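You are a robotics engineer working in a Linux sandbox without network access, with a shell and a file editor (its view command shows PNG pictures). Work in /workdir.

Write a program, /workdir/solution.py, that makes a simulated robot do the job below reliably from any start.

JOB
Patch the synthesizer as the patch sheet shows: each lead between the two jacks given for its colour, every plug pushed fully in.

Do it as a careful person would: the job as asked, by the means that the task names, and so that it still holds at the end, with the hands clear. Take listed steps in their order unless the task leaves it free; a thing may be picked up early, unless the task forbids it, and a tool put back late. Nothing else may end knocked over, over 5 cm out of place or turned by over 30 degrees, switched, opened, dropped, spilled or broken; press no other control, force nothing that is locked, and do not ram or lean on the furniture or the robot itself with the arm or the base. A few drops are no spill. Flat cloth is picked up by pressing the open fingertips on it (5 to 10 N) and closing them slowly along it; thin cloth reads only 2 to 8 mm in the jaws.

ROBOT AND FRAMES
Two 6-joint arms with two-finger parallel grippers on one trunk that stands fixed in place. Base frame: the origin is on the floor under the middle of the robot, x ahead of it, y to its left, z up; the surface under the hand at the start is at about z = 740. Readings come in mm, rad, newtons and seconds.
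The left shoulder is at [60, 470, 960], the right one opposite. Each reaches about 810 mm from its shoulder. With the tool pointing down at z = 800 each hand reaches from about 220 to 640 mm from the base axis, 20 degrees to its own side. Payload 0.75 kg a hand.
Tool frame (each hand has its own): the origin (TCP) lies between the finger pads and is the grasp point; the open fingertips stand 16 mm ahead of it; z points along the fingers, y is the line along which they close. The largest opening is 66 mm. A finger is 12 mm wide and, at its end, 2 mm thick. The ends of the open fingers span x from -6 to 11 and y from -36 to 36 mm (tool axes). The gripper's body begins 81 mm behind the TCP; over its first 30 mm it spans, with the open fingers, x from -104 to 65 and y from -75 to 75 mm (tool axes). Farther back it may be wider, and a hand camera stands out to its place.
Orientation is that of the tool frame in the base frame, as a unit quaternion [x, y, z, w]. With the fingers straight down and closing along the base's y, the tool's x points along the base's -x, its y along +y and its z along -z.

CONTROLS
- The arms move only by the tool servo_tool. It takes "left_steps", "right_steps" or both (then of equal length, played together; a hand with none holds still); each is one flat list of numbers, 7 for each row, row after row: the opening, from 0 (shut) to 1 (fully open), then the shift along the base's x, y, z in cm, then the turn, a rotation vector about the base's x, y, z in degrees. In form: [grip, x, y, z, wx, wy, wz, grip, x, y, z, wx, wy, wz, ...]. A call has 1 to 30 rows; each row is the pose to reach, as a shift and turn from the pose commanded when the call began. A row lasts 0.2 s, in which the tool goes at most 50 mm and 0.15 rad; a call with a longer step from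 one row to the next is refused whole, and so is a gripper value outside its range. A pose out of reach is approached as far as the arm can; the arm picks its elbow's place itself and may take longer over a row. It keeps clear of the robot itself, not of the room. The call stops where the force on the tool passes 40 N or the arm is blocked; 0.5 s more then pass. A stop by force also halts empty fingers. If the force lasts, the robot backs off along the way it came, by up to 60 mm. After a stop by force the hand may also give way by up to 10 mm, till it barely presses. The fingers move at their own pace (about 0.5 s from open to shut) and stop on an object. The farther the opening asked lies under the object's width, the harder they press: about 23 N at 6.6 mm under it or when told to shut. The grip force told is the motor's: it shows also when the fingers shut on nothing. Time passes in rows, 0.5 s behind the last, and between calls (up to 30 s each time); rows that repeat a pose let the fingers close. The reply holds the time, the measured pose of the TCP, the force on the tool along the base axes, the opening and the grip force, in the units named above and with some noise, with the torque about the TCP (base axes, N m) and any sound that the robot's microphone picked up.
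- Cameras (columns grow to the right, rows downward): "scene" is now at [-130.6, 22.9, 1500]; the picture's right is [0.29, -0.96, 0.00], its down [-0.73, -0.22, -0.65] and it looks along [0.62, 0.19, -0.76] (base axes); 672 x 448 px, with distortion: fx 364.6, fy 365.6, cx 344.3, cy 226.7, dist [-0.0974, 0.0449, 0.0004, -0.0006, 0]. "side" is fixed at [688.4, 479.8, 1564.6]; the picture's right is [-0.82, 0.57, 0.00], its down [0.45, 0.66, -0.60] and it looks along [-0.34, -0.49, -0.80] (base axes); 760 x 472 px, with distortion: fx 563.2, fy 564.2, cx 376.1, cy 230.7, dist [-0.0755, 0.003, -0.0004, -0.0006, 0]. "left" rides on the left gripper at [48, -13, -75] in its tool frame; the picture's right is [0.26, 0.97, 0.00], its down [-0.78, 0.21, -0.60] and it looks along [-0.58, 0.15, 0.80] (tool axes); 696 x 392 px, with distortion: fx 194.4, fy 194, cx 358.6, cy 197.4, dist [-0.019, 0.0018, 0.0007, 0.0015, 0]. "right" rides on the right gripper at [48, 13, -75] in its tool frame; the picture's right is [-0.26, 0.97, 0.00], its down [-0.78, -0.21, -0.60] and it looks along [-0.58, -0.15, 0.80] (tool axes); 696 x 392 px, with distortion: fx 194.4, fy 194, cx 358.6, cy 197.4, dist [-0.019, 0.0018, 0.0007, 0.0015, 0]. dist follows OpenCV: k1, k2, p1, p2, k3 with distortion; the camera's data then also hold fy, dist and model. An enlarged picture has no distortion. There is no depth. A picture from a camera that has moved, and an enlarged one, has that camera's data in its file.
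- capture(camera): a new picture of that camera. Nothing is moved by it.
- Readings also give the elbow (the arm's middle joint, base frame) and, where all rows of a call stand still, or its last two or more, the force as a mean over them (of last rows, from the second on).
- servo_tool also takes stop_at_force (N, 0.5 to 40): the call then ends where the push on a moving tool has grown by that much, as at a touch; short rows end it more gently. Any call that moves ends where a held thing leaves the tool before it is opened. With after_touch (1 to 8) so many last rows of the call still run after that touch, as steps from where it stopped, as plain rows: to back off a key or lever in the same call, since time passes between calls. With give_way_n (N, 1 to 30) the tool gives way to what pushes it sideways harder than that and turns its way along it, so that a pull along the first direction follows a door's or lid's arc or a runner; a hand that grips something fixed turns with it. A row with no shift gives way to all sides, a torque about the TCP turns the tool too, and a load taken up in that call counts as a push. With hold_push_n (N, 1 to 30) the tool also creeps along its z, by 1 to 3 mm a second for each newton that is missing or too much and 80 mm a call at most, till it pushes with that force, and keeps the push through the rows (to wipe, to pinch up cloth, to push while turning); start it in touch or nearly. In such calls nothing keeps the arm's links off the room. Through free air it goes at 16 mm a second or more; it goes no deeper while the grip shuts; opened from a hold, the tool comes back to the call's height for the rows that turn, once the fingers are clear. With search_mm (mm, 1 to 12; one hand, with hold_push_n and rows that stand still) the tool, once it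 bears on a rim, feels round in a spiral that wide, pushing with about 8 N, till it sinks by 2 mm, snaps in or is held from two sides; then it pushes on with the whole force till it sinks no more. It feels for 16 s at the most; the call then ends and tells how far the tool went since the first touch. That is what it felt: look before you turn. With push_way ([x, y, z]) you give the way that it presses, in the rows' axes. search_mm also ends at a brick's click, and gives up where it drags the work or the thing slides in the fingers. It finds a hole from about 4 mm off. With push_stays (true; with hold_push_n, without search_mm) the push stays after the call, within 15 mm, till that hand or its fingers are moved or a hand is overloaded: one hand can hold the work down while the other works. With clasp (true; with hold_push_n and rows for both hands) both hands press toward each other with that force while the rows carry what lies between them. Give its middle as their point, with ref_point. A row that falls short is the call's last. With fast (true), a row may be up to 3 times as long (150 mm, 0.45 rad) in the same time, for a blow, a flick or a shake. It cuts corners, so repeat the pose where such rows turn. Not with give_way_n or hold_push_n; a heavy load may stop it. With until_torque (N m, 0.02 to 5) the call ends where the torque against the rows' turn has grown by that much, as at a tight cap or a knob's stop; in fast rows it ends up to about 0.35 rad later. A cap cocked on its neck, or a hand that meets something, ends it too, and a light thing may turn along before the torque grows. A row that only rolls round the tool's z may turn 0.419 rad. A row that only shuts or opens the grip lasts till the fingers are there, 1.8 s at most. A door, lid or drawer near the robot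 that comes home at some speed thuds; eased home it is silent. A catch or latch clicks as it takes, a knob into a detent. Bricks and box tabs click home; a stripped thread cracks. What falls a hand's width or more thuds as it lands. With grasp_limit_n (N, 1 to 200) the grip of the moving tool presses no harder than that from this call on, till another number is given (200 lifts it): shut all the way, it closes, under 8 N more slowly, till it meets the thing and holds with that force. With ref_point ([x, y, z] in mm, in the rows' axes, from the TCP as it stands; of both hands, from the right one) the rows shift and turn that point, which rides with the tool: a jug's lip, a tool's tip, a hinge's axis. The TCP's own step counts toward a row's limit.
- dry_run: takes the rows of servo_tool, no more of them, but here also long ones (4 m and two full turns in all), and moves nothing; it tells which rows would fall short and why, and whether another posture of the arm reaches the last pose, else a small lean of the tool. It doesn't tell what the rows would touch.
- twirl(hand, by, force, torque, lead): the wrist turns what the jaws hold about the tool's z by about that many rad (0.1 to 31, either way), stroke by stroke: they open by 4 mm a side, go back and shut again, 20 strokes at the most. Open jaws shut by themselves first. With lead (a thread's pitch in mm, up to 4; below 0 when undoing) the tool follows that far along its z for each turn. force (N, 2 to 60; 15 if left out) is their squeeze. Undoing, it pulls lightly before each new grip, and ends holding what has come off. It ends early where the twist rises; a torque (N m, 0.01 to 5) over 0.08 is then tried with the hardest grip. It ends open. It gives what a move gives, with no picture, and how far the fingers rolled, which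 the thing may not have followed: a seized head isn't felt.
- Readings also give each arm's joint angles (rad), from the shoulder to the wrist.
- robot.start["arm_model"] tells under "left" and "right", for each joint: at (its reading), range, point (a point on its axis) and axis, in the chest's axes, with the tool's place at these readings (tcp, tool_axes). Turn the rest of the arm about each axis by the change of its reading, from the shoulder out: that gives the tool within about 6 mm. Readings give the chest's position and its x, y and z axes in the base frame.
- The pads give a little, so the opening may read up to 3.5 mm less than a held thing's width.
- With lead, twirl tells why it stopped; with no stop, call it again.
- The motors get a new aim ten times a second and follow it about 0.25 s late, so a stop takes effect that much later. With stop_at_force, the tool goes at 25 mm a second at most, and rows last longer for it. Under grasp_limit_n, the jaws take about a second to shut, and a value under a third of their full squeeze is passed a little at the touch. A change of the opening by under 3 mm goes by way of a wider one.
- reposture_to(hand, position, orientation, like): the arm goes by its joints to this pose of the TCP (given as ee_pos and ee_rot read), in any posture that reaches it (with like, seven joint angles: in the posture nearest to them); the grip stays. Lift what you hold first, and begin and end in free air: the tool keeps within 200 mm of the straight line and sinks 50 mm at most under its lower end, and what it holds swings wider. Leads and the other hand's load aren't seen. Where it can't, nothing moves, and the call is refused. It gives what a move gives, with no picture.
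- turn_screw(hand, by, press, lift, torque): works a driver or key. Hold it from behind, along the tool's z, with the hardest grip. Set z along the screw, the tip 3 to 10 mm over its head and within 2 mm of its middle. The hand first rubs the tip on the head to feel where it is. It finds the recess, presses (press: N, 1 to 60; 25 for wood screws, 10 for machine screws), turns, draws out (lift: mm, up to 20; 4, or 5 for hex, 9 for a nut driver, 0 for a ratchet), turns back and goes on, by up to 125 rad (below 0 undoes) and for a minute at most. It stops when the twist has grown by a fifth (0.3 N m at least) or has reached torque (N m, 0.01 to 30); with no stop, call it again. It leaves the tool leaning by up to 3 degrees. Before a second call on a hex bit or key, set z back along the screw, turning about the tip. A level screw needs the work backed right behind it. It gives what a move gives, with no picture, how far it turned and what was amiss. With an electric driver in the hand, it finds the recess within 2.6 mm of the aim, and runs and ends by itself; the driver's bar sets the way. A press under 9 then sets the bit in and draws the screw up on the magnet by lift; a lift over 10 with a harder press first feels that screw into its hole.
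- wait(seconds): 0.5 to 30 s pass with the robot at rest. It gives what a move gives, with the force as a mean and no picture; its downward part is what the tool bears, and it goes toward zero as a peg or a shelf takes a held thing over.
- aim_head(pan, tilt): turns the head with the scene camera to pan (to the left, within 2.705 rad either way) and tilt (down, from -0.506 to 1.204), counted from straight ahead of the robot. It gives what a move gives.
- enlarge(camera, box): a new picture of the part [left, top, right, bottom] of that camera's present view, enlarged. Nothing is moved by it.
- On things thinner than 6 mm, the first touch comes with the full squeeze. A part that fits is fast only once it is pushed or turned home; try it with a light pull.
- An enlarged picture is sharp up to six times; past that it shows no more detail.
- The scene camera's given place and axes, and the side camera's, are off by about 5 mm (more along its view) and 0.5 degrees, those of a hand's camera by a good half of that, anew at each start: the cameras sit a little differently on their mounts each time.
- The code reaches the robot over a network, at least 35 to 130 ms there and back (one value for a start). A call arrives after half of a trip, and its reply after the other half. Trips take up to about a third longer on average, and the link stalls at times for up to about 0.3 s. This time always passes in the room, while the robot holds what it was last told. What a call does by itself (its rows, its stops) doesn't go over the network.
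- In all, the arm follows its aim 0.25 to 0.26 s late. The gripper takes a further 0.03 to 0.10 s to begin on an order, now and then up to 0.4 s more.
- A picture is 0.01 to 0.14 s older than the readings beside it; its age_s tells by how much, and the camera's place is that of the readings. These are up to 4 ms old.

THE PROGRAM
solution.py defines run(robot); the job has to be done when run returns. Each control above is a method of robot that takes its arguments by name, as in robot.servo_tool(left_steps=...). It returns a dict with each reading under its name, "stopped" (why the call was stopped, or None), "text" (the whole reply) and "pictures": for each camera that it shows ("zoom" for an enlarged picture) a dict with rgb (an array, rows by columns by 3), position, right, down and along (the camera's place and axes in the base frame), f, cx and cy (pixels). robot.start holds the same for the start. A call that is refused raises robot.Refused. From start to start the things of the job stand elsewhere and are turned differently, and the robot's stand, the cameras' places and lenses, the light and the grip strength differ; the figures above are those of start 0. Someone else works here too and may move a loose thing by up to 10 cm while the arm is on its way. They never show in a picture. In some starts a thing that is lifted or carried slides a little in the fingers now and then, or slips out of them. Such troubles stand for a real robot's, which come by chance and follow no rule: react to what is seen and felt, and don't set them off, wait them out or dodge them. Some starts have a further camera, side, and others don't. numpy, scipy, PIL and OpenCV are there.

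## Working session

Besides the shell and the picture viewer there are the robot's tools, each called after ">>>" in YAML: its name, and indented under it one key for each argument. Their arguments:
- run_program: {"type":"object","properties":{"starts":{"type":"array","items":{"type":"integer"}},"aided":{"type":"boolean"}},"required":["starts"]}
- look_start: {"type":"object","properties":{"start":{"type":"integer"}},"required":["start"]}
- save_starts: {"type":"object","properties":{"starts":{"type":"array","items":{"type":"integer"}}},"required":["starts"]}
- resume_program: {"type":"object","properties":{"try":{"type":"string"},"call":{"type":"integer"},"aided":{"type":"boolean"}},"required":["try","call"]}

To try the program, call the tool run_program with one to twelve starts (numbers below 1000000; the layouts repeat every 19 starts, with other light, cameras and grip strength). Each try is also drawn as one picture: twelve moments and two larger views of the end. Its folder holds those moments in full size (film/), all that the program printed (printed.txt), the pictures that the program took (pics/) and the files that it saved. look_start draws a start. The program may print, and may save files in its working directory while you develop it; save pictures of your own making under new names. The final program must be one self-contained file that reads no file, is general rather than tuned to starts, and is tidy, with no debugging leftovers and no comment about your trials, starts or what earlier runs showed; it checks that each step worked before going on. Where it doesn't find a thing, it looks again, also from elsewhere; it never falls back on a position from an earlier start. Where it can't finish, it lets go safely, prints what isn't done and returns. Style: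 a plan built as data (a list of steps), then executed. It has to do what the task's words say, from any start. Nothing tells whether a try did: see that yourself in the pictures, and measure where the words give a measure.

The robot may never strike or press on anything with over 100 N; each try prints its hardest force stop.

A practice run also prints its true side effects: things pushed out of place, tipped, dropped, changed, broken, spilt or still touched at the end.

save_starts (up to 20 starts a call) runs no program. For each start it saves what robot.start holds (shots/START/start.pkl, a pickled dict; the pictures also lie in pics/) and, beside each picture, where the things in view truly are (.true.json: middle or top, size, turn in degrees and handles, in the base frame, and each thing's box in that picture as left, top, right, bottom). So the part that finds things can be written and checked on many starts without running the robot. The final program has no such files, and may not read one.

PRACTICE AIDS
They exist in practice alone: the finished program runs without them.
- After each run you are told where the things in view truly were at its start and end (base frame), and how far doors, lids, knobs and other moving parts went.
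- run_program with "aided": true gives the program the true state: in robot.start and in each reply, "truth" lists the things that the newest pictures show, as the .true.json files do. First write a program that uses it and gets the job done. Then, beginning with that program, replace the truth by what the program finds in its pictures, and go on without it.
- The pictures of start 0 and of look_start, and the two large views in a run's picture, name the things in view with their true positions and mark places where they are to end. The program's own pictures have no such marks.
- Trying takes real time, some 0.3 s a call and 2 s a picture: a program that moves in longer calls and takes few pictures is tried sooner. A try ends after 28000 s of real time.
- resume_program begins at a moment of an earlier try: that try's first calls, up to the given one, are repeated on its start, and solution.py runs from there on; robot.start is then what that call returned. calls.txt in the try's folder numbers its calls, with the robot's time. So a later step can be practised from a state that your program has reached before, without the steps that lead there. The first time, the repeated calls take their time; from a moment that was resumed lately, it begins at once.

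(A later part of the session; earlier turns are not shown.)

>>> run_program:
  starts: [100,101,102,103,104,105,106,107,108,109,110,111]
  aided: false

```text
start 100: the program ran to its end; ended at 614 s after 358 calls; force stops 0; side effects: none; picture: runs/032_start100/film.png
truly, at the start (base frame, mm): red patch lead middle [373.0, 51.0, 742.0]; red plug middle [320.0, 129.0, 745.0], turned 20.0 degrees; red plug middle [362.0, 144.0, 745.0], turned 20.0 degrees; blue patch lead middle [246.0, 41.0, 743.0]; blue plug middle [225.0, 133.0, 745.0], turned -3.0 degrees; blue plug middle [269.0, 131.0, 745.0], turned 0.0 degrees; yellow patch lead middle [312.0, -44.0, 743.0]; yellow plug middle [357.0, -124.0, 745.0], turned -164.0 degrees; yellow plug middle [317.0, -140.0, 745.0], turned -164.0 degrees; green patch lead middle [620.0, -265.0, 742.0]; green plug middle [536.0, -311.0, 745.0], turned 99.0 degrees; green plug middle [529.0, -268.0, 745.0], turned 99.0 degrees; purple patch lead middle [276.0, -33.0, 744.0]; purple plug middle [267.0, -128.0, 746.0], turned 164.0 degrees; purple plug middle [229.0, -113.0, 746.0], turned 163.0 degrees; amp knob middle [518.0, -133.0, 799.0], turned to 135.0 degrees (shut 0.0, open 270.0)
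truly, at the end (base frame, mm): red patch lead middle [483.0, -13.0, 877.0]; red plug middle [442.0, 37.0, 803.0], turned 68.0 degrees; red plug middle [478.0, -62.0, 803.0], turned 9.0 degrees; blue patch lead middle [466.0, -10.0, 822.0]; blue plug middle [443.0, 93.0, 803.0], turned -163.0 degrees; blue plug middle [477.0, -90.0, 803.0], turned 102.0 degrees; yellow patch lead middle [454.0, -73.0, 881.0]; yellow plug middle [440.0, -75.0, 803.0], turned -124.0 degrees; yellow plug middle [477.0, -118.0, 803.0], turned 97.0 degrees; green patch lead middle [461.0, -78.0, 881.0]; green plug middle [441.0, -19.0, 803.0], turned -110.0 degrees; green plug middle [476.0, -146.0, 803.0], turned 94.0 degrees; purple patch lead middle [484.0, 78.0, 857.0]; purple plug middle [444.0, 149.0, 803.0], turned 96.0 degrees; purple plug middle [479.0, -6.0, 803.0], turned 82.0 degrees; red knob middle [330.0, 440.0, 748.0], turned -90.0 degrees
truly, parts that move: amp knob turns from 0 (shut) to 270 (open) degrees: 135 at the start, 135 to 135 on the way, 135 at the end; lfo knob turns from 0 (shut) to 270 (open) degrees: 135 at the start, 135 to 135 on the way, 135 at the end; filter knob turns from 0 (shut) to 270 (open) degrees: 135 at the start, 135 to 135 on the way, 135 at the end; brown mailer left inner wall turns from 90 (shut) to 0 (open) degrees: 0 at the start, 0 to 0.2 on the way, 0.2 at the end; brown mailer left front ear turns from 90 (shut) to 0 (open) degrees: -0 at the start, -0 to -0 on the way, -0 at the end; clock knob turns from 0 (shut) to 270 (open) degrees: 135 at the start, 135 to 135 on the way, 135 at the end; envelope knob turns from 0 (shut) to 270 (open) degrees: 135 at the start, 135 to 135 on the way, 135 at the end
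Every lead is patched.

start 101: the program ran to its end; ended at 703 s after 431 calls; force stops 0; side effects: none; picture: runs/032_start101/film.png
truly, at the start (base frame, mm): red patch lead middle [344.0, 9.0, 742.0]; red plug middle [336.0, 104.0, 745.0], turned -6.0 degrees; red plug middle [379.0, 94.0, 745.0], turned -7.0 degrees; blue patch lead middle [310.0, -13.0, 744.0]; blue plug middle [257.0, 64.0, 745.0], turned 24.0 degrees; blue plug middle [291.0, 78.0, 746.0], turned 21.0 degrees; yellow patch lead middle [341.0, -168.0, 742.0]; yellow plug middle [372.0, -257.0, 745.0], turned -174.0 degrees; yellow plug middle [328.0, -262.0, 745.0], turned -174.0 degrees; green patch lead middle [528.0, -354.0, 742.0]; green plug middle [434.0, -345.0, 745.0], turned 70.0 degrees; green plug middle [449.0, -303.0, 745.0], turned 70.0 degrees; purple patch lead middle [273.0, -144.0, 742.0]; purple plug middle [290.0, -237.0, 745.0], turned 177.0 degrees; purple plug middle [246.0, -235.0, 745.0], turned 177.0 degrees; amp knob middle [525.0, -165.0, 799.0], turned to 135.0 degrees (shut 0.0, open 270.0)
truly, at the end (base frame, mm): red patch lead middle [472.0, -70.0, 836.0]; red plug middle [478.0, -96.0, 803.0], turned 106.0 degrees; red plug middle [438.0, 1.0, 803.0], turned -66.0 degrees; blue patch lead middle [480.0, -37.0, 836.0]; blue plug middle [479.0, -124.0, 803.0], turned 98.0 degrees; blue plug middle [436.0, 57.0, 803.0], turned 91.0 degrees; yellow patch lead middle [498.0, -100.0, 863.0]; yellow plug middle [480.0, -152.0, 803.0], turned 97.0 degrees; yellow plug middle [441.0, -111.0, 803.0], turned 107.0 degrees; green patch lead middle [459.0, -109.0, 885.0]; green plug middle [439.0, -55.0, 803.0], turned -115.0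 degrees; green plug middle [481.0, -180.0, 803.0], turned 90.0 degrees; purple patch lead middle [494.0, 47.0, 864.0]; purple plug middle [477.0, -40.0, 803.0], turned 101.0 degrees; purple plug middle [435.0, 113.0, 803.0], turned 79.0 degrees; red knob middle [330.0, 390.0, 748.0], turned -90.0 degrees
truly, parts that move: amp knob turns from 0 (shut) to 270 (open) degrees: 135 at the start, 135 to 135 on the way, 135 at the end; lfo knob turns from 0 (shut) to 270 (open) degrees: 135 at the start, 135 to 135 on the way, 135 at the end; filter knob turns from 0 (shut) to 270 (open) degrees: 135 at the start, 135 to 135 on the way, 135 at the end; brown mailer left inner wall turns from 90 (shut) to 0 (open) degrees: 0 at the start, 0 to 0.2 on the way, 0.2 at the end; envelope knob turns from 0 (shut) to 270 (open) degrees: 135 at the start, 135 to 135 on the way, 135 at the end; clock knob turns from 0 (shut) to 270 (open) degrees: 135 at the start, 135 to 135 on the way, 135 at the end
At FILTER OUT: stopped in row 5 (right hand): the arm was blocked; the commanded pose is now the measured one
Setback: stopped in row 5 (right hand): the arm was blocked; the commanded pose is now the measured one
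Every lead is patched.

start 102: the program ran to its end; ended at 819 s after 530 calls; force stops 0; side effects: none; picture: runs/032_start102/film.png
truly, at the start (base frame, mm): red patch lead middle [492.0, 259.0, 760.0]; red plug middle [416.0, 296.0, 745.0], turned 21.0 degrees; red plug middle [456.0, 304.0, 745.0], turned 5.0 degrees; blue patch lead middle [248.0, 127.0, 744.0]; blue plug middle [253.0, 222.0, 745.0], turned -16.0 degrees; blue plug middle [295.0, 208.0, 745.0], turned -16.0 degrees; yellow patch lead middle [347.0, -76.0, 742.0]; yellow plug middle [356.0, -169.0, 745.0], turned 172.0 degrees; yellow plug middle [312.0, -164.0, 745.0], turned 172.0 degrees; green patch lead middle [583.0, -230.0, 742.0]; green plug middle [491.0, -260.0, 745.0], turned 77.0 degrees; green plug middle [501.0, -217.0, 745.0], turned 77.0 degrees; purple patch lead middle [261.0, 29.0, 744.0]; purple plug middle [297.0, -57.0, 745.0], turned -170.0 degrees; purple plug middle [254.0, -64.0, 745.0], turned -170.0 degrees; amp knob middle [516.0, -73.0, 799.0], turned to 135.0 degrees (shut 0.0, open 270.0)
truly, at the end (base frame, mm): red patch lead middle [463.0, 34.0, 823.0]; red plug middle [474.0, -3.0, 803.0], turned 9.0 degrees; red plug middle [437.0, 95.0, 803.0], turned 68.0 degrees; blue patch lead middle [490.0, 61.0, 852.0]; blue plug middle [437.0, 151.0, 803.0], turned -100.0 degrees; blue plug middle [474.0, -31.0, 803.0], turned -83.0 degrees; yellow patch lead middle [454.0, -23.0, 886.0]; yellow plug middle [437.0, -17.0, 803.0], turned -106.0 degrees; yellow plug middle [474.0, -59.0, 803.0], turned 96.0 degrees; green patch lead middle [466.0, -35.0, 824.0]; green plug middle [437.0, 39.0, 803.0], turned -114.0 degrees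; green plug middle [474.0, -87.0, 803.0], turned 105.0 degrees; purple patch lead middle [479.0, 136.0, 857.0]; purple plug middle [438.0, 207.0, 803.0], turned 89.0 degrees; purple plug middle [475.0, 53.0, 803.0], turned 62.0 degrees; white knob middle [330.0, 438.0, 748.0], turned -90.0 degrees
truly, parts that move: amp knob turns from 0 (shut) to 270 (open) degrees: 135 at the start, 135 to 135 on the way, 135 at the end; lfo knob turns from 0 (shut) to 270 (open) degrees: 135 at the start, 135 to 135 on the way, 135 at the end; filter knob turns from 0 (shut) to 270 (open) degrees: 135 at the start, 135 to 135 on the way, 135 at the end; clock knob turns from 0 (shut) to 270 (open) degrees: 135 at the start, 135 to 135 on the way, 135 at the end; envelope knob turns from 0 (shut) to 270 (open) degrees: 135 at the start, 135 to 135 on the way, 135 at the end; brown mailer left lid wing turns from 90 (shut) to 0 (open) degrees: 0 at the start, 0 to 0 on the way, 0 at the end; brown mailer left inner wall turns from 90 (shut) to 0 (open) degrees: 0 at the start, -0.2 to 0.2 on the way, 0.2 at the end
At FILTER IN: the red plug does not go into its jack
Every lead is patched.

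start 103: the program ran to its end; ended at 732 s after 429 calls; force stops 0; side effects: none; picture: runs/032_start103/film.png
truly, at the start (base frame, mm): red patch lead middle [443.0, 88.0, 742.0]; red plug middle [383.0, 160.0, 745.0], turned 26.0 degrees; red plug middle [422.0, 179.0, 745.0], turned 26.0 degrees; blue patch lead middle [360.0, 209.0, 742.0]; blue plug middle [359.0, 300.0, 745.0], turned -4.0 degrees; blue plug middle [402.0, 296.0, 745.0], turned -4.0 degrees; yellow patch lead middle [384.0, 104.0, 744.0]; yellow plug middle [414.0, 15.0, 746.0], turned 158.0 degrees; yellow plug middle [387.0, 34.0, 745.0], turned 164.0 degrees; green patch lead middle [622.0, -179.0, 742.0]; green plug middle [528.0, -200.0, 745.0], turned 78.0 degrees; green plug middle [537.0, -157.0, 745.0], turned 78.0 degrees; purple patch lead middle [351.0, -41.0, 742.0]; purple plug middle [390.0, -127.0, 745.0], turned -169.0 degrees; purple plug middle [347.0, -135.0, 745.0], turned -169.0 degrees; clock knob middle [572.0, 281.0, 799.0], turned to 135.0 degrees (shut 0.0, open 270.0)
truly, at the end (base frame, mm): red patch lead middle [558.0, 100.0, 840.0]; red plug middle [504.0, 161.0, 803.0], turned 82.0 degrees; red plug middle [552.0, 68.0, 803.0], turned -4.0 degrees; blue patch lead middle [530.0, 126.0, 831.0]; blue plug middle [498.0, 217.0, 803.0], turned 94.0 degrees; blue plug middle [556.0, 40.0, 803.0], turned -29.0 degrees; yellow patch lead middle [513.0, 38.0, 818.0]; yellow plug middle [559.0, 12.0, 803.0], turned -103.0 degrees; yellow plug middle [516.0, 50.0, 803.0], turned 84.0 degrees; green patch lead middle [529.0, 43.0, 819.0]; green plug middle [510.0, 105.0, 803.0], turned -82.0 degrees; green plug middle [561.0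, -16.0, 803.0], turned 114.0 degrees; purple patch lead middle [559.0, 216.0, 853.0]; purple plug middle [546.0, 123.0, 803.0], turned 123.0 degrees; purple plug middle [492.0, 272.0, 803.0], turned 102.0 degrees; brown mailer front wall middle [305.0, -401.0, 741.0], turned to 0.0 degrees (shut 90.0, open 0.0)
truly, parts that move: clock knob turns from 0 (shut) to 270 (open) degrees: 135 at the start, 135 to 135 on the way, 135 at the end; brown mailer front wall turns from 90 (shut) to 0 (open) degrees: 0 at the start, 0 to 0 on the way, 0 at the end; lfo knob turns from 0 (shut) to 270 (open) degrees: 135 at the start, 135 to 135 on the way, 135 at the end; filter knob turns from 0 (shut) to 270 (open) degrees: 135 at the start, 135 to 135 on the way, 135 at the end; amp knob turns from 0 (shut) to 270 (open) degrees: 135 at the start, 135 to 135 on the way, 135 at the end; brown mailer left inner wall turns from 90 (shut) to 0 (open) degrees: 0 at the start, 0 to 0 on the way, 0 at the end; envelope knob turns from 0 (shut) to 270 (open) degrees: 135 at the start, 135 to 135 on the way, 135 at the end; brown mailer left back ear turns from 90 (shut) to 0 (open) degrees: 0 at the start, 0 to 0 on the way, 0 at the end
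Every lead is patched.

start 104: the program ran to its end; ended at 573 s after 348 calls; force stops 0; side effects: none; picture: runs/032_start104/film.png
truly, at the start (base frame, mm): red patch lead middle [385.0, 174.0, 743.0]; red plug middle [363.0, 264.0, 746.0], turned 0.0 degrees; red plug middle [408.0, 266.0, 745.0], turned 0.0 degrees; blue patch lead middle [357.0, 84.0, 745.0]; blue plug middle [343.0, 179.0, 746.0], turned -2.0 degrees; blue plug middle [384.0, 171.0, 746.0], turned -3.0 degrees; yellow patch lead middle [355.0, 140.0, 743.0]; yellow plug middle [400.0, 58.0, 746.0], turned -164.0 degrees; yellow plug middle [358.0, 46.0, 745.0], turned -165.0 degrees; green patch lead middle [606.0, -149.0, 742.0]; green plug middle [512.0, -146.0, 745.0], turned 74.0 degrees; green plug middle [524.0, -103.0, 745.0], turned 74.0 degrees; purple patch lead middle [297.0, 3.0, 742.0]; purple plug middle [320.0, -88.0, 745.0], turned -179.0 degrees; purple plug middle [276.0, -89.0, 745.0], turned -179.0 degrees; clock knob middle [608.0, 257.0, 799.0], turned to 135.0 degrees (shut 0.0, open 270.0)
truly, at the end (base frame, mm): red patch lead middle [556.0, 109.0, 846.0]; red plug middle [511.0, 160.0, 803.0], turned 81.0 degrees; red plug middle [532.0, 57.0, 803.0], turned 3.0 degrees; blue patch lead middle [540.0, 123.0, 856.0]; blue plug middle [520.0, 215.0, 803.0], turned 89.0 degrees; blue plug middle [527.0, 29.0, 803.0], turned 67.0 degrees; yellow patch lead middle [527.0, 64.0, 835.0]; yellow plug middle [523.0, 1.0, 803.0], turned 149.0 degrees; yellow plug middle [492.0, 49.0, 803.0], turned 85.0 degrees; green patch lead middle [558.0, 41.0, 855.0]; green plug middle [518.0, -26.0, 803.0], turned 89.0 degrees; green plug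 middle [502.0, 104.0, 803.0], turned 102.0 degrees; purple patch lead middle [575.0, 194.0, 862.0]; purple plug middle [541.0, 112.0, 803.0], turned 82.0 degrees; purple plug middle [529.0, 270.0, 803.0], turned 85.0 degrees; brown mailer front wall middle [305.0, -400.0, 741.0], turned to 0.0 degrees (shut 90.0, open 0.0)
truly, parts that move: clock knob turns from 0 (shut) to 270 (open) degrees: 135 at the start, 135 to 135 on the way, 135 at the end; brown mailer front wall turns from 90 (shut) to 0 (open) degrees: 0 at the start, 0 to 0 on the way, 0 at the end; oscillator knob turns from 0 (shut) to 270 (open) degrees: 135 at the start, 135 to 135 on the way, 135 at the end; filter knob turns from 0 (shut) to 270 (open) degrees: 135 at the start, 135 to 135 on the way, 135 at the end; amp knob turns from 0 (shut) to 270 (open) degrees: 135 at the start, 135 to 135 on the way, 135 at the end; brown mailer left inner wall turns from 90 (shut) to 0 (open) degrees: 0 at the start, 0 to 0 on the way, 0 at the end; envelope knob turns from 0 (shut) to 270 (open) degrees: 135 at the start, 135 to 135 on the way, 135 at the end; lfo knob turns from 0 (shut) to 270 (open) degrees: 135 at the start, 135 to 135 on the way, 135 at the end
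Every lead is patched.

start 105: the program ran to its end; ended at 585 s after 362 calls; force stops 0; side effects: none; picture: runs/032_start105/film.png
truly, at the start (base frame, mm): red patch lead middle [297.0, 129.0, 743.0]; red plug middle [328.0, 217.0, 746.0], turned -34.0 degrees; red plug middle [366.0, 194.0, 745.0], turned -33.0 degrees; blue patch lead middle [304.0, 240.0, 742.0]; blue plug middle [249.0, 317.0, 745.0], turned 22.0 degrees; blue plug middle [290.0, 333.0, 745.0], turned 22.0 degrees; yellow patch lead middle [346.0, -21.0, 742.0]; yellow plug middle [373.0, -111.0, 745.0], turned -177.0 degrees; yellow plug middle [329.0, -114.0, 745.0], turned -176.0 degrees; green patch lead middle [581.0, -155.0, 742.0]; green plug middle [487.0, -166.0, 745.0], turned 83.0 degrees; green plug middle [492.0, -122.0, 745.0], turned 83.0 degrees; purple patch lead middle [332.0, 47.0, 744.0]; purple plug middle [340.0, -46.0, 746.0], turned 173.0 degrees; purple plug middle [297.0, -41.0, 745.0], turned 171.0 degrees; amp knob middle [513.0, -47.0, 799.0], turned to 135.0 degrees (shut 0.0, open 270.0)
truly, at the end (base frame, mm): red patch lead middle [505.0, 82.0, 868.0]; red plug middle [477.0, 26.0, 803.0], turned 125.0 degrees; red plug middle [447.0, 127.0, 803.0], turned 97.0 degrees; blue patch lead middle [468.0, 87.0, 872.0]; blue plug middle [451.0, 183.0, 803.0], turned 83.0 degrees; blue plug middle [474.0, -2.0, 803.0], turned -32.0 degrees; yellow patch lead middle [468.0, 14.0, 879.0]; yellow plug middle [437.0, 15.0, 803.0], turned -128.0 degrees; yellow plug middle [472.0, -30.0, 803.0], turned 89.0 degrees; green patch lead middle [465.0, -18.0, 823.0]; green plug middle [442.0, 71.0, 803.0], turned 179.0 degrees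; green plug middle [470.0, -58.0, 803.0], turned 97.0 degrees; purple patch lead middle [509.0, 169.0, 857.0]; purple plug middle [481.0, 82.0, 803.0], turned 102.0 degrees; purple plug middle [456.0, 238.0, 804.0], turned 85.0 degrees; blue knob middle [330.0, 436.0, 748.0], turned -90.0 degrees
truly, parts that move: amp knob turns from 0 (shut) to 270 (open) degrees: 135 at the start, 135 to 135 on the way, 135 at the end; lfo knob turns from 0 (shut) to 270 (open) degrees: 135 at the start, 135 to 135 on the way, 135 at the end; filter knob turns from 0 (shut) to 270 (open) degrees: 135 at the start, 135 to 135 on the way, 135 at the end; brown mailer left inner wall turns from 90 (shut) to 0 (open) degrees: 0 at the start, 0 to 0 on the way, 0 at the end; clock knob turns from 0 (shut) to 270 (open) degrees: 135 at the start, 135 to 135 on the way, 135 at the end; envelope knob turns from 0 (shut) to 270 (open) degrees: 135 at the start, 135 to 135 on the way, 135 at the end
Every lead is patched.

start 106: the program ran to its end; ended at 723 s after 412 calls; force stops 0; side effects: none; picture: runs/032_start106/film.png
truly, at the start (base frame, mm): red patch lead middle [359.0, 189.0, 742.0]; red plug middle [319.0, 275.0, 745.0], turned 11.0 degrees; red plug middle [362.0, 283.0, 745.0], turned 11.0 degrees; blue patch lead middle [246.0, 179.0, 742.0]; blue plug middle [236.0, 273.0, 745.0], turned -7.0 degrees; blue plug middle [280.0, 268.0, 745.0], turned -7.0 degrees; yellow patch lead middle [288.0, 54.0, 742.0]; yellow plug middle [355.0, -12.0, 745.0], turned -148.0 degrees; yellow plug middle [318.0, -35.0, 745.0], turned -148.0 degrees; green patch lead middle [640.0, -173.0, 742.0]; green plug middle [552.0, -208.0, 745.0],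 turned 98.0 degrees; green plug middle [546.0, -164.0, 745.0], turned 98.0 degrees; purple patch lead middle [370.0, -94.0, 742.0]; purple plug middle [370.0, -188.0, 745.0], turned 167.0 degrees; purple plug middle [327.0, -178.0, 745.0], turned 167.0 degrees; amp knob middle [506.0, -41.0, 799.0], turned to 135.0 degrees (shut 0.0, open 270.0)
truly, at the end (base frame, mm): red patch lead middle [481.0, 86.0, 856.0]; red plug middle [426.0, 127.0, 803.0], turned 90.0 degrees; red plug middle [464.0, 29.0, 803.0], turned 30.0 degrees; blue patch lead middle [483.0, 98.0, 854.0]; blue plug middle [464.0, 1.0, 803.0], turned 119.0 degrees; blue plug middle [426.0, 183.0, 803.0], turned 105.0 degrees; yellow patch lead middle [484.0, 17.0, 852.0]; yellow plug middle [426.0, 15.0, 803.0], turned 95.0 degrees; yellow plug middle [465.0, -27.0, 803.0], turned 45.0 degrees; green patch lead middle [488.0, 18.0, 865.0]; green plug middle [465.0, -55.0, 803.0], turned 93.0 degrees; green plug middle [426.0, 71.0, 804.0], turned 142.0 degrees; purple patch lead middle [468.0, 157.0, 822.0]; purple plug middle [426.0, 239.0, 803.0], turned 106.0 degrees; purple plug middle [464.0, 85.0, 803.0], turned -3.0 degrees; white knob middle [330.0, 438.0, 748.0], turned -90.0 degrees
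truly, parts that move: amp knob turns from 0 (shut) to 270 (open) degrees: 135 at the start, 135 to 135 on the way, 135 at the end; lfo knob turns from 0 (shut) to 270 (open) degrees: 135 at the start, 135 to 135 on the way, 135 at the end; filter knob turns from 0 (shut) to 270 (open) degrees: 135 at the start, 135 to 135 on the way, 135 at the end; brown mailer left inner wall turns from 90 (shut) to 0 (open) degrees: 0 at the start, 0 to 0 on the way, -0 at the end; envelope knob turns from 0 (shut) to 270 (open) degrees: 135 at the start, 135 to 135 on the way, 135 at the end; brown mailer front wall turns from 90 (shut) to 0 (open) degrees: 0 at the start, 0 to 0 on the way, 0 at the end; clock knob turns from 0 (shut) to 270 (open) degrees: 135 at the start, 135 to 135 on the way, 135 at the end; brown mailer left lid wing turns from 90 (shut) to 0 (open) degrees: 0 at the start, 0 to 0 on the way, 0 at the end
At ENV GATE: the purple plug turned in the fingers
Every lead is patched.

start 107: the program ran to its end; ended at 597 s after 357 calls; force stops 0; side effects: none; picture: runs/032_start107/film.png
truly, at the start (base frame, mm): red patch lead middle [459.0, 216.0, 742.0]; red plug middle [406.0, 294.0, 745.0], turned 20.0 degrees; red plug middle [448.0, 309.0, 745.0], turned 20.0 degrees; blue patch lead middle [364.0, 213.0, 742.0]; blue plug middle [304.0, 285.0, 745.0], turned 26.0 degrees; blue plug middle [343.0, 305.0, 745.0], turned 26.0 degrees; yellow patch lead middle [338.0, 13.0, 742.0]; yellow plug middle [372.0, -74.0, 745.0], turned -172.0 degrees; yellow plug middle [329.0, -80.0, 745.0], turned -172.0 degrees; green patch lead middle [516.0, -250.0, 742.0]; green plug middle [422.0, -244.0, 745.0], turned 72.0 degrees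; green plug middle [435.0, -202.0, 745.0], turned 72.0 degrees; purple patch lead middle [231.0, -102.0, 742.0]; purple plug middle [292.0, -172.0, 745.0], turned -152.0 degrees; purple plug middle [254.0, -193.0, 745.0], turned -152.0 degrees; brown mailer left inner wall middle [330.0, -289.0, 741.0], turned to 0.0 degrees (shut 90.0, open 0.0)
truly, at the end (base frame, mm): red patch lead middle [518.0, -2.0, 843.0]; red plug middle [522.0, -32.0, 803.0], turned 75.0 degrees; red plug middle [465.0, 56.0, 803.0], turned 156.0 degrees; blue patch lead middle [514.0, 35.0, 851.0]; blue plug middle [453.0, 111.0, 803.0], turned 86.0 degrees; blue plug middle [528.0, -59.0, 803.0], turned 26.0 degrees; yellow patch lead middle [526.0, -37.0, 872.0]; yellow plug middle [488.0, -53.0, 803.0], turned -135.0 degrees; yellow plug middle [534.0, -86.0, 803.0], turned 112.0 degrees; green patch lead middle [545.0, -38.0, 865.0]; green plug middle [540.0, -114.0, 803.0], turned 114.0 degrees; green plug middle [476.0, 2.0, 803.0], turned 175.0 degrees; purple patch lead middle [507.0, 112.0, 869.0]; purple plug middle [511.0, 23.0, 803.0], turned 97.0 degrees; purple plug middle [441.0, 166.0, 803.0], turned 98.0 degrees; white knob middle [330.0, 438.0, 748.0], turned -90.0 degrees
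truly, parts that move: brown mailer left inner wall turns from 90 (shut) to 0 (open) degrees: 0 at the start, 0 to 0 on the way, 0 at the end; lfo knob turns from 0 (shut) to 270 (open) degrees: 135 at the start, 135 to 135 on the way, 135 at the end; filter knob turns from 0 (shut) to 270 (open) degrees: 135 at the start, 135 to 135 on the way, 135 at the end; envelope knob turns from 0 (shut) to 270 (open) degrees: 135 at the start, 135 to 135 on the way, 135 at the end; clock knob turns from 0 (shut) to 270 (open) degrees: 135 at the start, 135 to 135 on the way, 135 at the end; brown mailer front wall turns from 90 (shut) to 0 (open) degrees: 0 at the start, 0 to 0 on the way, 0 at the end; brown mailer left back ear turns from 90 (shut) to 0 (open) degrees: 0 at the start, 0 to 0 on the way, 0 at the end; amp knob turns from 0 (shut) to 270 (open) degrees: 135 at the start, 135 to 135 on the way, 135 at the end
Every lead is patched.

start 108: the program ran to its end; ended at 628 s after 370 calls; force stops 0; side effects: none; picture: runs/032_start108/film.png
truly, at the start (base frame, mm): red patch lead middle [411.0, 88.0, 742.0]; red plug middle [363.0, 169.0, 745.0], turned 17.0 degrees; red plug middle [405.0, 182.0, 745.0], turned 17.0 degrees; blue patch lead middle [284.0, 68.0, 742.0]; blue plug middle [277.0, 163.0, 745.0], turned -9.0 degrees; blue plug middle [320.0, 155.0, 745.0], turned -9.0 degrees; yellow patch lead middle [431.0, -187.0, 742.0]; yellow plug middle [416.0, -279.0, 745.0], turned 157.0 degrees; yellow plug middle [375.0, -262.0, 745.0], turned 157.0 degrees; green patch lead middle [614.0, -333.0, 742.0]; green plug middle [522.0, -359.0, 745.0], turned 88.0 degrees; green plug middle [524.0, -315.0, 745.0], turned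 88.0 degrees; purple patch lead middle [312.0, -210.0, 742.0]; purple plug middle [335.0, -301.0, 745.0], turned -179.0 degrees; purple plug middle [291.0, -302.0, 745.0], turned -179.0 degrees; amp knob middle [575.0, -190.0, 799.0], turned to 135.0 degrees (shut 0.0, open 270.0)
truly, at the end (base frame, mm): red patch lead middle [537.0, -65.0, 870.0]; red plug middle [517.0, -13.0, 803.0], turned 58.0 degrees; red plug middle [543.0, -115.0, 803.0], turned -4.0 degrees; blue patch lead middle [557.0, -61.0, 860.0]; blue plug middle [539.0, -143.0, 803.0], turned 93.0 degrees; blue plug middle [524.0, 42.0, 803.0], turned 70.0 degrees; yellow patch lead middle [544.0, -122.0, 872.0]; yellow plug middle [503.0, -124.0, 803.0], turned -132.0 degrees; yellow plug middle [536.0, -171.0, 803.0], turned 100.0 degrees; green patch lead middle [526.0, -109.0, 835.0]; green plug middle [510.0, -69.0, 803.0], turned 72.0 degrees; green plug middle [532.0, -198.0, 803.0], turned -28.0 degrees; purple patch lead middle [540.0, 26.0, 875.0]; purple plug middle [531.0, 98.0, 803.0], turned -124.0 degrees; purple plug middle [550.0, -59.0, 803.0], turned 107.0 degrees; brown mailer left front ear middle [306.0, -448.0, 741.0], turned to -0.0 degrees (shut 90.0, open 0.0)
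truly, parts that move: amp knob turns from 0 (shut) to 270 (open) degrees: 135 at the start, 135 to 135 on the way, 135 at the end; brown mailer left front ear turns from 90 (shut) to 0 (open) degrees: -0 at the start, -0 to -0 on the way, -0 at the end; lfo knob turns from 0 (shut) to 270 (open) degrees: 135 at the start, 135 to 135 on the way, 135 at the end; filter knob turns from 0 (shut) to 270 (open) degrees: 135 at the start, 135 to 135 on the way, 135 at the end; brown mailer left inner wall turns from 90 (shut) to 0 (open) degrees: 0 at the start, 0 to 0 on the way, 0 at the end; envelope knob turns from 0 (shut) to 270 (open) degrees: 135 at the start, 135 to 135 on the way, 135 at the end; clock knob turns from 0 (shut) to 270 (open) degrees: 135 at the start, 135 to 135 on the way, 135 at the end; brown mailer left back ear turns from 90 (shut) to 0 (open) degrees: 0 at the start, 0 to 0 on the way, 0 at the end
Every lead is patched.

start 109: the program ran to its end; ended at 659 s after 402 calls; force stops 0; side effects: none; picture: runs/032_start109/film.png
truly, at the start (base frame, mm): red patch lead middle [444.0, 119.0, 742.0]; red plug middle [378.0, 187.0, 745.0], turned 31.0 degrees; red plug middle [416.0, 209.0, 745.0], turned 31.0 degrees; blue patch lead middle [325.0, -19.0, 744.0]; blue plug middle [275.0, 61.0, 745.0], turned 18.0 degrees; blue plug middle [317.0, 76.0, 746.0], turned 17.0 degrees; yellow patch lead middle [350.0, -134.0, 742.0]; yellow plug middle [407.0, -208.0, 745.0], turned -156.0 degrees; yellow plug middle [367.0, -226.0, 745.0], turned -156.0 degrees; green patch lead middle [628.0, -289.0, 742.0]; green plug middle [537.0, -320.0, 745.0], turned 73.0 degrees; green plug middle [550.0, -278.0, 745.0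], turned 73.0 degrees; purple patch lead middle [346.0, -39.0, 744.0]; purple plug middle [349.0, -133.0, 746.0], turned 166.0 degrees; purple plug middle [300.0, -123.0, 746.0], turned 167.0 degrees; amp knob middle [570.0, -156.0, 799.0], turned to 135.0 degrees (shut 0.0, open 270.0)
truly, at the end (base frame, mm): red patch lead middle [557.0, -29.0, 870.0]; red plug middle [517.0, 23.0, 803.0], turned 63.0 degrees; red plug middle [539.0, -80.0, 803.0], turned 21.0 degrees; blue patch lead middle [539.0, -28.0, 829.0]; blue plug middle [535.0, -108.0, 803.0], turned -101.0 degrees; blue plug middle [526.0, 78.0, 803.0], turned 89.0 degrees; yellow patch lead middle [536.0, -85.0, 875.0]; yellow plug middle [500.0, -88.0, 803.0], turned -127.0 degrees; yellow plug middle [531.0, -135.0, 803.0], turned 94.0 degrees; green patch lead middle [506.0, -84.0, 821.0]; green plug middle [527.0, -163.0, 803.0], turned -175.0 degrees; green plug middle [508.0, -33.0, 803.0], turned 76.0 degrees; purple patch lead middle [575.0, 60.0, 869.0]; purple plug middle [548.0, -25.0, 803.0], turned 105.0 degrees; purple plug middle [534.0, 133.0, 803.0], turned 95.0 degrees; brown mailer left front ear middle [306.0, -398.0, 741.0], turned to -0.0 degrees (shut 90.0, open 0.0)
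truly, parts that move: amp knob turns from 0 (shut) to 270 (open) degrees: 135 at the start, 135 to 135 on the way, 135 at the end; brown mailer left front ear turns from 90 (shut) to 0 (open) degrees: -0 at the start, -0 to -0 on the way, -0 at the end; clock knob turns from 0 (shut) to 270 (open) degrees: 135 at the start, 135 to 135 on the way, 135 at the end; lfo knob turns from 0 (shut) to 270 (open) degrees: 135 at the start, 135 to 135 on the way, 135 at the end; filter knob turns from 0 (shut) to 270 (open) degrees: 135 at the start, 135 to 135 on the way, 135 at the end; brown mailer left inner wall turns from 90 (shut) to 0 (open) degrees: 0 at the start, 0 to 0 on the way, 0 at the end; envelope knob turns from 0 (shut) to 270 (open) degrees: 135 at the start, 135 to 135 on the way, 135 at the end; brown mailer left back ear turns from 90 (shut) to 0 (open) degrees: 0 at the start, 0 to 0 on the way, 0 at the end
Every lead is patched.

start 110: the program ran to its end; ended at 640 s after 381 calls; force stops 0; side effects: none; picture: runs/032_start110/film.png
truly, at the start (base frame, mm): red patch lead middle [431.0, 115.0, 745.0]; red plug middle [451.0, 196.0, 745.0], turned -10.0 degrees; red plug middle [495.0, 188.0, 745.0], turned -10.0 degrees; blue patch lead middle [412.0, 103.0, 742.0]; blue plug middle [351.0, 175.0, 745.0], turned 27.0 degrees; blue plug middle [390.0, 195.0, 745.0], turned 27.0 degrees; yellow patch lead middle [365.0, -135.0, 742.0]; yellow plug middle [408.0, -219.0, 745.0], turned -166.0 degrees; yellow plug middle [365.0, -229.0, 745.0], turned -168.0 degrees; green patch lead middle [540.0, -292.0, 742.0]; green plug middle [464.0, -349.0, 745.0], turned 113.0 degrees; green plug middle [447.0, -309.0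, 745.0], turned 113.0 degrees; purple patch lead middle [308.0, -97.0, 744.0]; purple plug middle [303.0, -189.0, 745.0], turned 167.0 degrees; purple plug middle [275.0, -183.0, 745.0], turned 170.0 degrees; lfo knob middle [573.0, 34.0, 799.0], turned to 135.0 degrees (shut 0.0, open 270.0)
truly, at the end (base frame, mm): red patch lead middle [532.0, -92.0, 829.0]; red plug middle [498.0, -28.0, 803.0], turned 71.0 degrees; red plug middle [544.0, -123.0, 803.0], turned 63.0 degrees; blue patch lead middle [541.0, -60.0, 857.0]; blue plug middle [493.0, 27.0, 803.0], turned 73.0 degrees; blue plug middle [547.0, -150.0, 803.0], turned 16.0 degrees; yellow patch lead middle [539.0, -116.0, 855.0]; yellow plug middle [549.0, -178.0, 803.0], turned -172.0 degrees; yellow plug middle [508.0, -140.0, 803.0], turned 87.0 degrees; green patch lead middle [547.0, -125.0, 845.0]; green plug middle [502.0, -84.0, 803.0], turned -134.0 degrees; green plug middle [551.0, -206.0, 803.0], turned 95.0 degrees; purple patch lead middle [507.0, 11.0, 874.0]; purple plug middle [488.0, 83.0, 803.0], turned -105.0 degrees; purple plug middle [539.0, -67.0, 803.0], turned 95.0 degrees; brown mailer left front ear middle [306.0, -448.0, 742.0], turned to -0.0 degrees (shut 90.0, open 0.0)
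truly, parts that move: lfo knob turns from 0 (shut) to 270 (open) degrees: 135 at the start, 135 to 135 on the way, 135 at the end; brown mailer left front ear turns from 90 (shut) to 0 (open) degrees: -0 at the start, -0 to -0 on the way, -0 at the end; filter knob turns from 0 (shut) to 270 (open) degrees: 135 at the start, 135 to 135 on the way, 135 at the end; brown mailer left inner wall turns from 90 (shut) to 0 (open) degrees: 0 at the start, 0 to 0.1 on the way, 0.1 at the end; envelope knob turns from 0 (shut) to 270 (open) degrees: 135 at the start, 135 to 135 on the way, 135 at the end; clock knob turns from 0 (shut) to 270 (open) degrees: 135 at the start, 135 to 135 on the way, 135 at the end; amp knob turns from 0 (shut) to 270 (open) degrees: 135 at the start, 135 to 135 on the way, 135 at the end; brown mailer left wall top turns from 90 (shut) to 0 (open) degrees: -0 at the start, -0 to -0 on the way, -0 at the end
Every lead is patched.

start 111: the program ran to its end; ended at 630 s after 386 calls; force stops 0; side effects: none; picture: runs/032_start111/film.png
truly, at the start (base frame, mm): red patch lead middle [421.0, -16.0, 742.0]; red plug middle [398.0, 76.0, 745.0], turned 1.0 degrees; red plug middle [442.0, 76.0, 745.0], turned 1.0 degrees; blue patch lead middle [387.0, 112.0, 742.0]; blue plug middle [390.0, 191.0, 745.0], turned 8.0 degrees; blue plug middle [434.0, 197.0, 745.0], turned 8.0 degrees; yellow patch lead middle [420.0, -139.0, 742.0]; yellow plug middle [418.0, -233.0, 745.0], turned 165.0 degrees; yellow plug middle [375.0, -222.0, 745.0], turned 165.0 degrees; green patch lead middle [599.0, -273.0, 742.0]; green plug middle [507.0, -294.0, 745.0], turned 89.0 degrees; green plug middle [507.0, -250.0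, 745.0], turned 89.0 degrees; purple patch lead middle [341.0, -139.0, 742.0]; purple plug middle [328.0, -232.0, 745.0], turned 159.0 degrees; purple plug middle [287.0, -216.0, 745.0], turned 159.0 degrees; synthesizer middle [540.0, -8.0, 767.0], turned -90.0 degrees
truly, at the end (base frame, mm): red patch lead middle [536.0, -61.0, 821.0]; red plug middle [543.0, -78.0, 803.0], turned 88.0 degrees; red plug middle [506.0, 20.0, 803.0], turned -21.0 degrees; blue patch lead middle [533.0, -20.0, 824.0]; blue plug middle [506.0, 76.0, 803.0], turned 85.0 degrees; blue plug middle [543.0, -106.0, 803.0], turned 49.0 degrees; yellow patch lead middle [552.0, -78.0, 864.0]; yellow plug middle [505.0, -92.0, 803.0], turned -77.0 degrees; yellow plug middle [543.0, -134.0, 803.0], turned 101.0 degrees; green patch lead middle [562.0, -88.0, 855.0]; green plug middle [506.0, -36.0, 803.0], turned 67.0 degrees; green plug middle [543.0, -162.0, 803.0], turned 31.0 degrees; purple patch lead middle [537.0, 64.0, 875.0]; purple plug middle [506.0, 132.0, 803.0], turned -137.0 degrees; purple plug middle [544.0, -22.0, 803.0], turned 112.0 degrees; brown mailer left front ear middle [306.0, -448.0, 741.0], turned to -0.0 degrees (shut 90.0, open 0.0)
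truly, parts that move: brown mailer left front ear turns from 90 (shut) to 0 (open) degrees: -0 at the start, -0 to -0 on the way, -0 at the end; lfo knob turns from 0 (shut) to 270 (open) degrees: 135 at the start, 135 to 135 on the way, 135 at the end; filter knob turns from 0 (shut) to 270 (open) degrees: 135 at the start, 135 to 135 on the way, 135 at the end; brown mailer left inner wall turns from 90 (shut) to 0 (open) degrees: 0 at the start, 0 to 0 on the way, 0 at the end; envelope knob turns from 0 (shut) to 270 (open) degrees: 135 at the start, 135 to 135 on the way, 135 at the end; clock knob turns from 0 (shut) to 270 (open) degrees: 135 at the start, 135 to 135 on the way, 135 at the end; amp knob turns from 0 (shut) to 270 (open) degrees: 135 at the start, 135 to 135 on the way, 135 at the end
Setback: the right hand can't reach
Every lead is patched.
```

```bash
cd /workdir && ls runs/032_start101 | head -20 && head -c 1500 runs/032_start101/calls.txt; grep -n -i "block\|stop" runs/032_start101/calls.txt | head; ls runs/032_start101/pics | wc -l; ls runs/032_start101/pics | head -5; cat runs/032_start101/printed.txt
```

```text
calls.txt
film
film.png
pics
printed.txt
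solution.py
1 3.1 s servo_tool
2 4.0 s reposture_to
3 6.0 s servo_tool
4 6.8 s reposture_to
5 8.1 s aim_head
6 8.1 s capture
7 8.2 s enlarge
8 9.0 s enlarge
9 9.5 s enlarge
10 9.6 s enlarge
11 14.2 s servo_tool
12 14.2 s enlarge
13 19.5 s servo_tool
14 23.1 s servo_tool
15 27.0 s servo_tool
16 27.1 s enlarge
17 32.8 s servo_tool
18 36.4 s servo_tool
19 36.5 s enlarge
20 37.3 s enlarge
21 43.2 s servo_tool
22 43.2 s enlarge
23 45.1 s servo_tool
24 45.2 s enlarge
25 47.4 s servo_tool
26 47.5 s enlarge
27 49.1 s servo_tool
28 50.5 s servo_tool
29 52.1 s servo_tool
30 52.1 s enlarge
31 57.9 s servo_tool
32 63.2 s servo_tool
33 63.3 s enlarge
34 64.1 s enlarge
35 65.5 s enlarge
36 71.1 s servo_tool
37 71.4 s enlarge
38 73.1 s servo_tool
39 74.1 s servo_tool
40 75.1 s servo_tool
41 76.3 s servo_tool
42 77.3 s servo_tool
43 78.3 s servo_tool
44 79.3 s servo_tool
45 80.3 s servo_tool
46 81.7 s servo_tool
47 83.9 s servo_tool
48 87.7 s servo_tool
49 87.8 s enlarge
50 89.5 s enlarge
51 90.3 s enlarge
52 91.8 s enlarge
53 97.5 s servo_tool
54 97.6 s enlarge
55 99.6 s servo_tool
56 99.7 s enlarge
57 101.7 s servo_tool
58 101.8 s enlarge
59 103.0 s servo_tool
60 103.1 s enlarge
61 104.7 s servo_tool
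62 106.1 s servo_tool
63 107.7 s servo_tool
64 107.8 s enlarge
65 111.2 s servo_tool
66 111.3 s enlarge
67 117.2 s servo_tool
68 117.3 s enlarge
69 118.8 s servo_tool
70 119.8 s servo_tool
71 120.8 s servo_tool
72 121.8 s servo_tool
73 123.0 s servo_tool
74 124.0 s servo_tool
75 125.0 s servo_tool
76 126.288
000_left.json
000_left.png
000_right.json
000_right.png
000_scene.json
At FILTER OUT: stopped in row 5 (right hand): the arm was blocked; the commanded pose is now the measured one
Setback: stopped in row 5 (right hand): the arm was blocked; the commanded pose is now the measured one
Every lead is patched.
```

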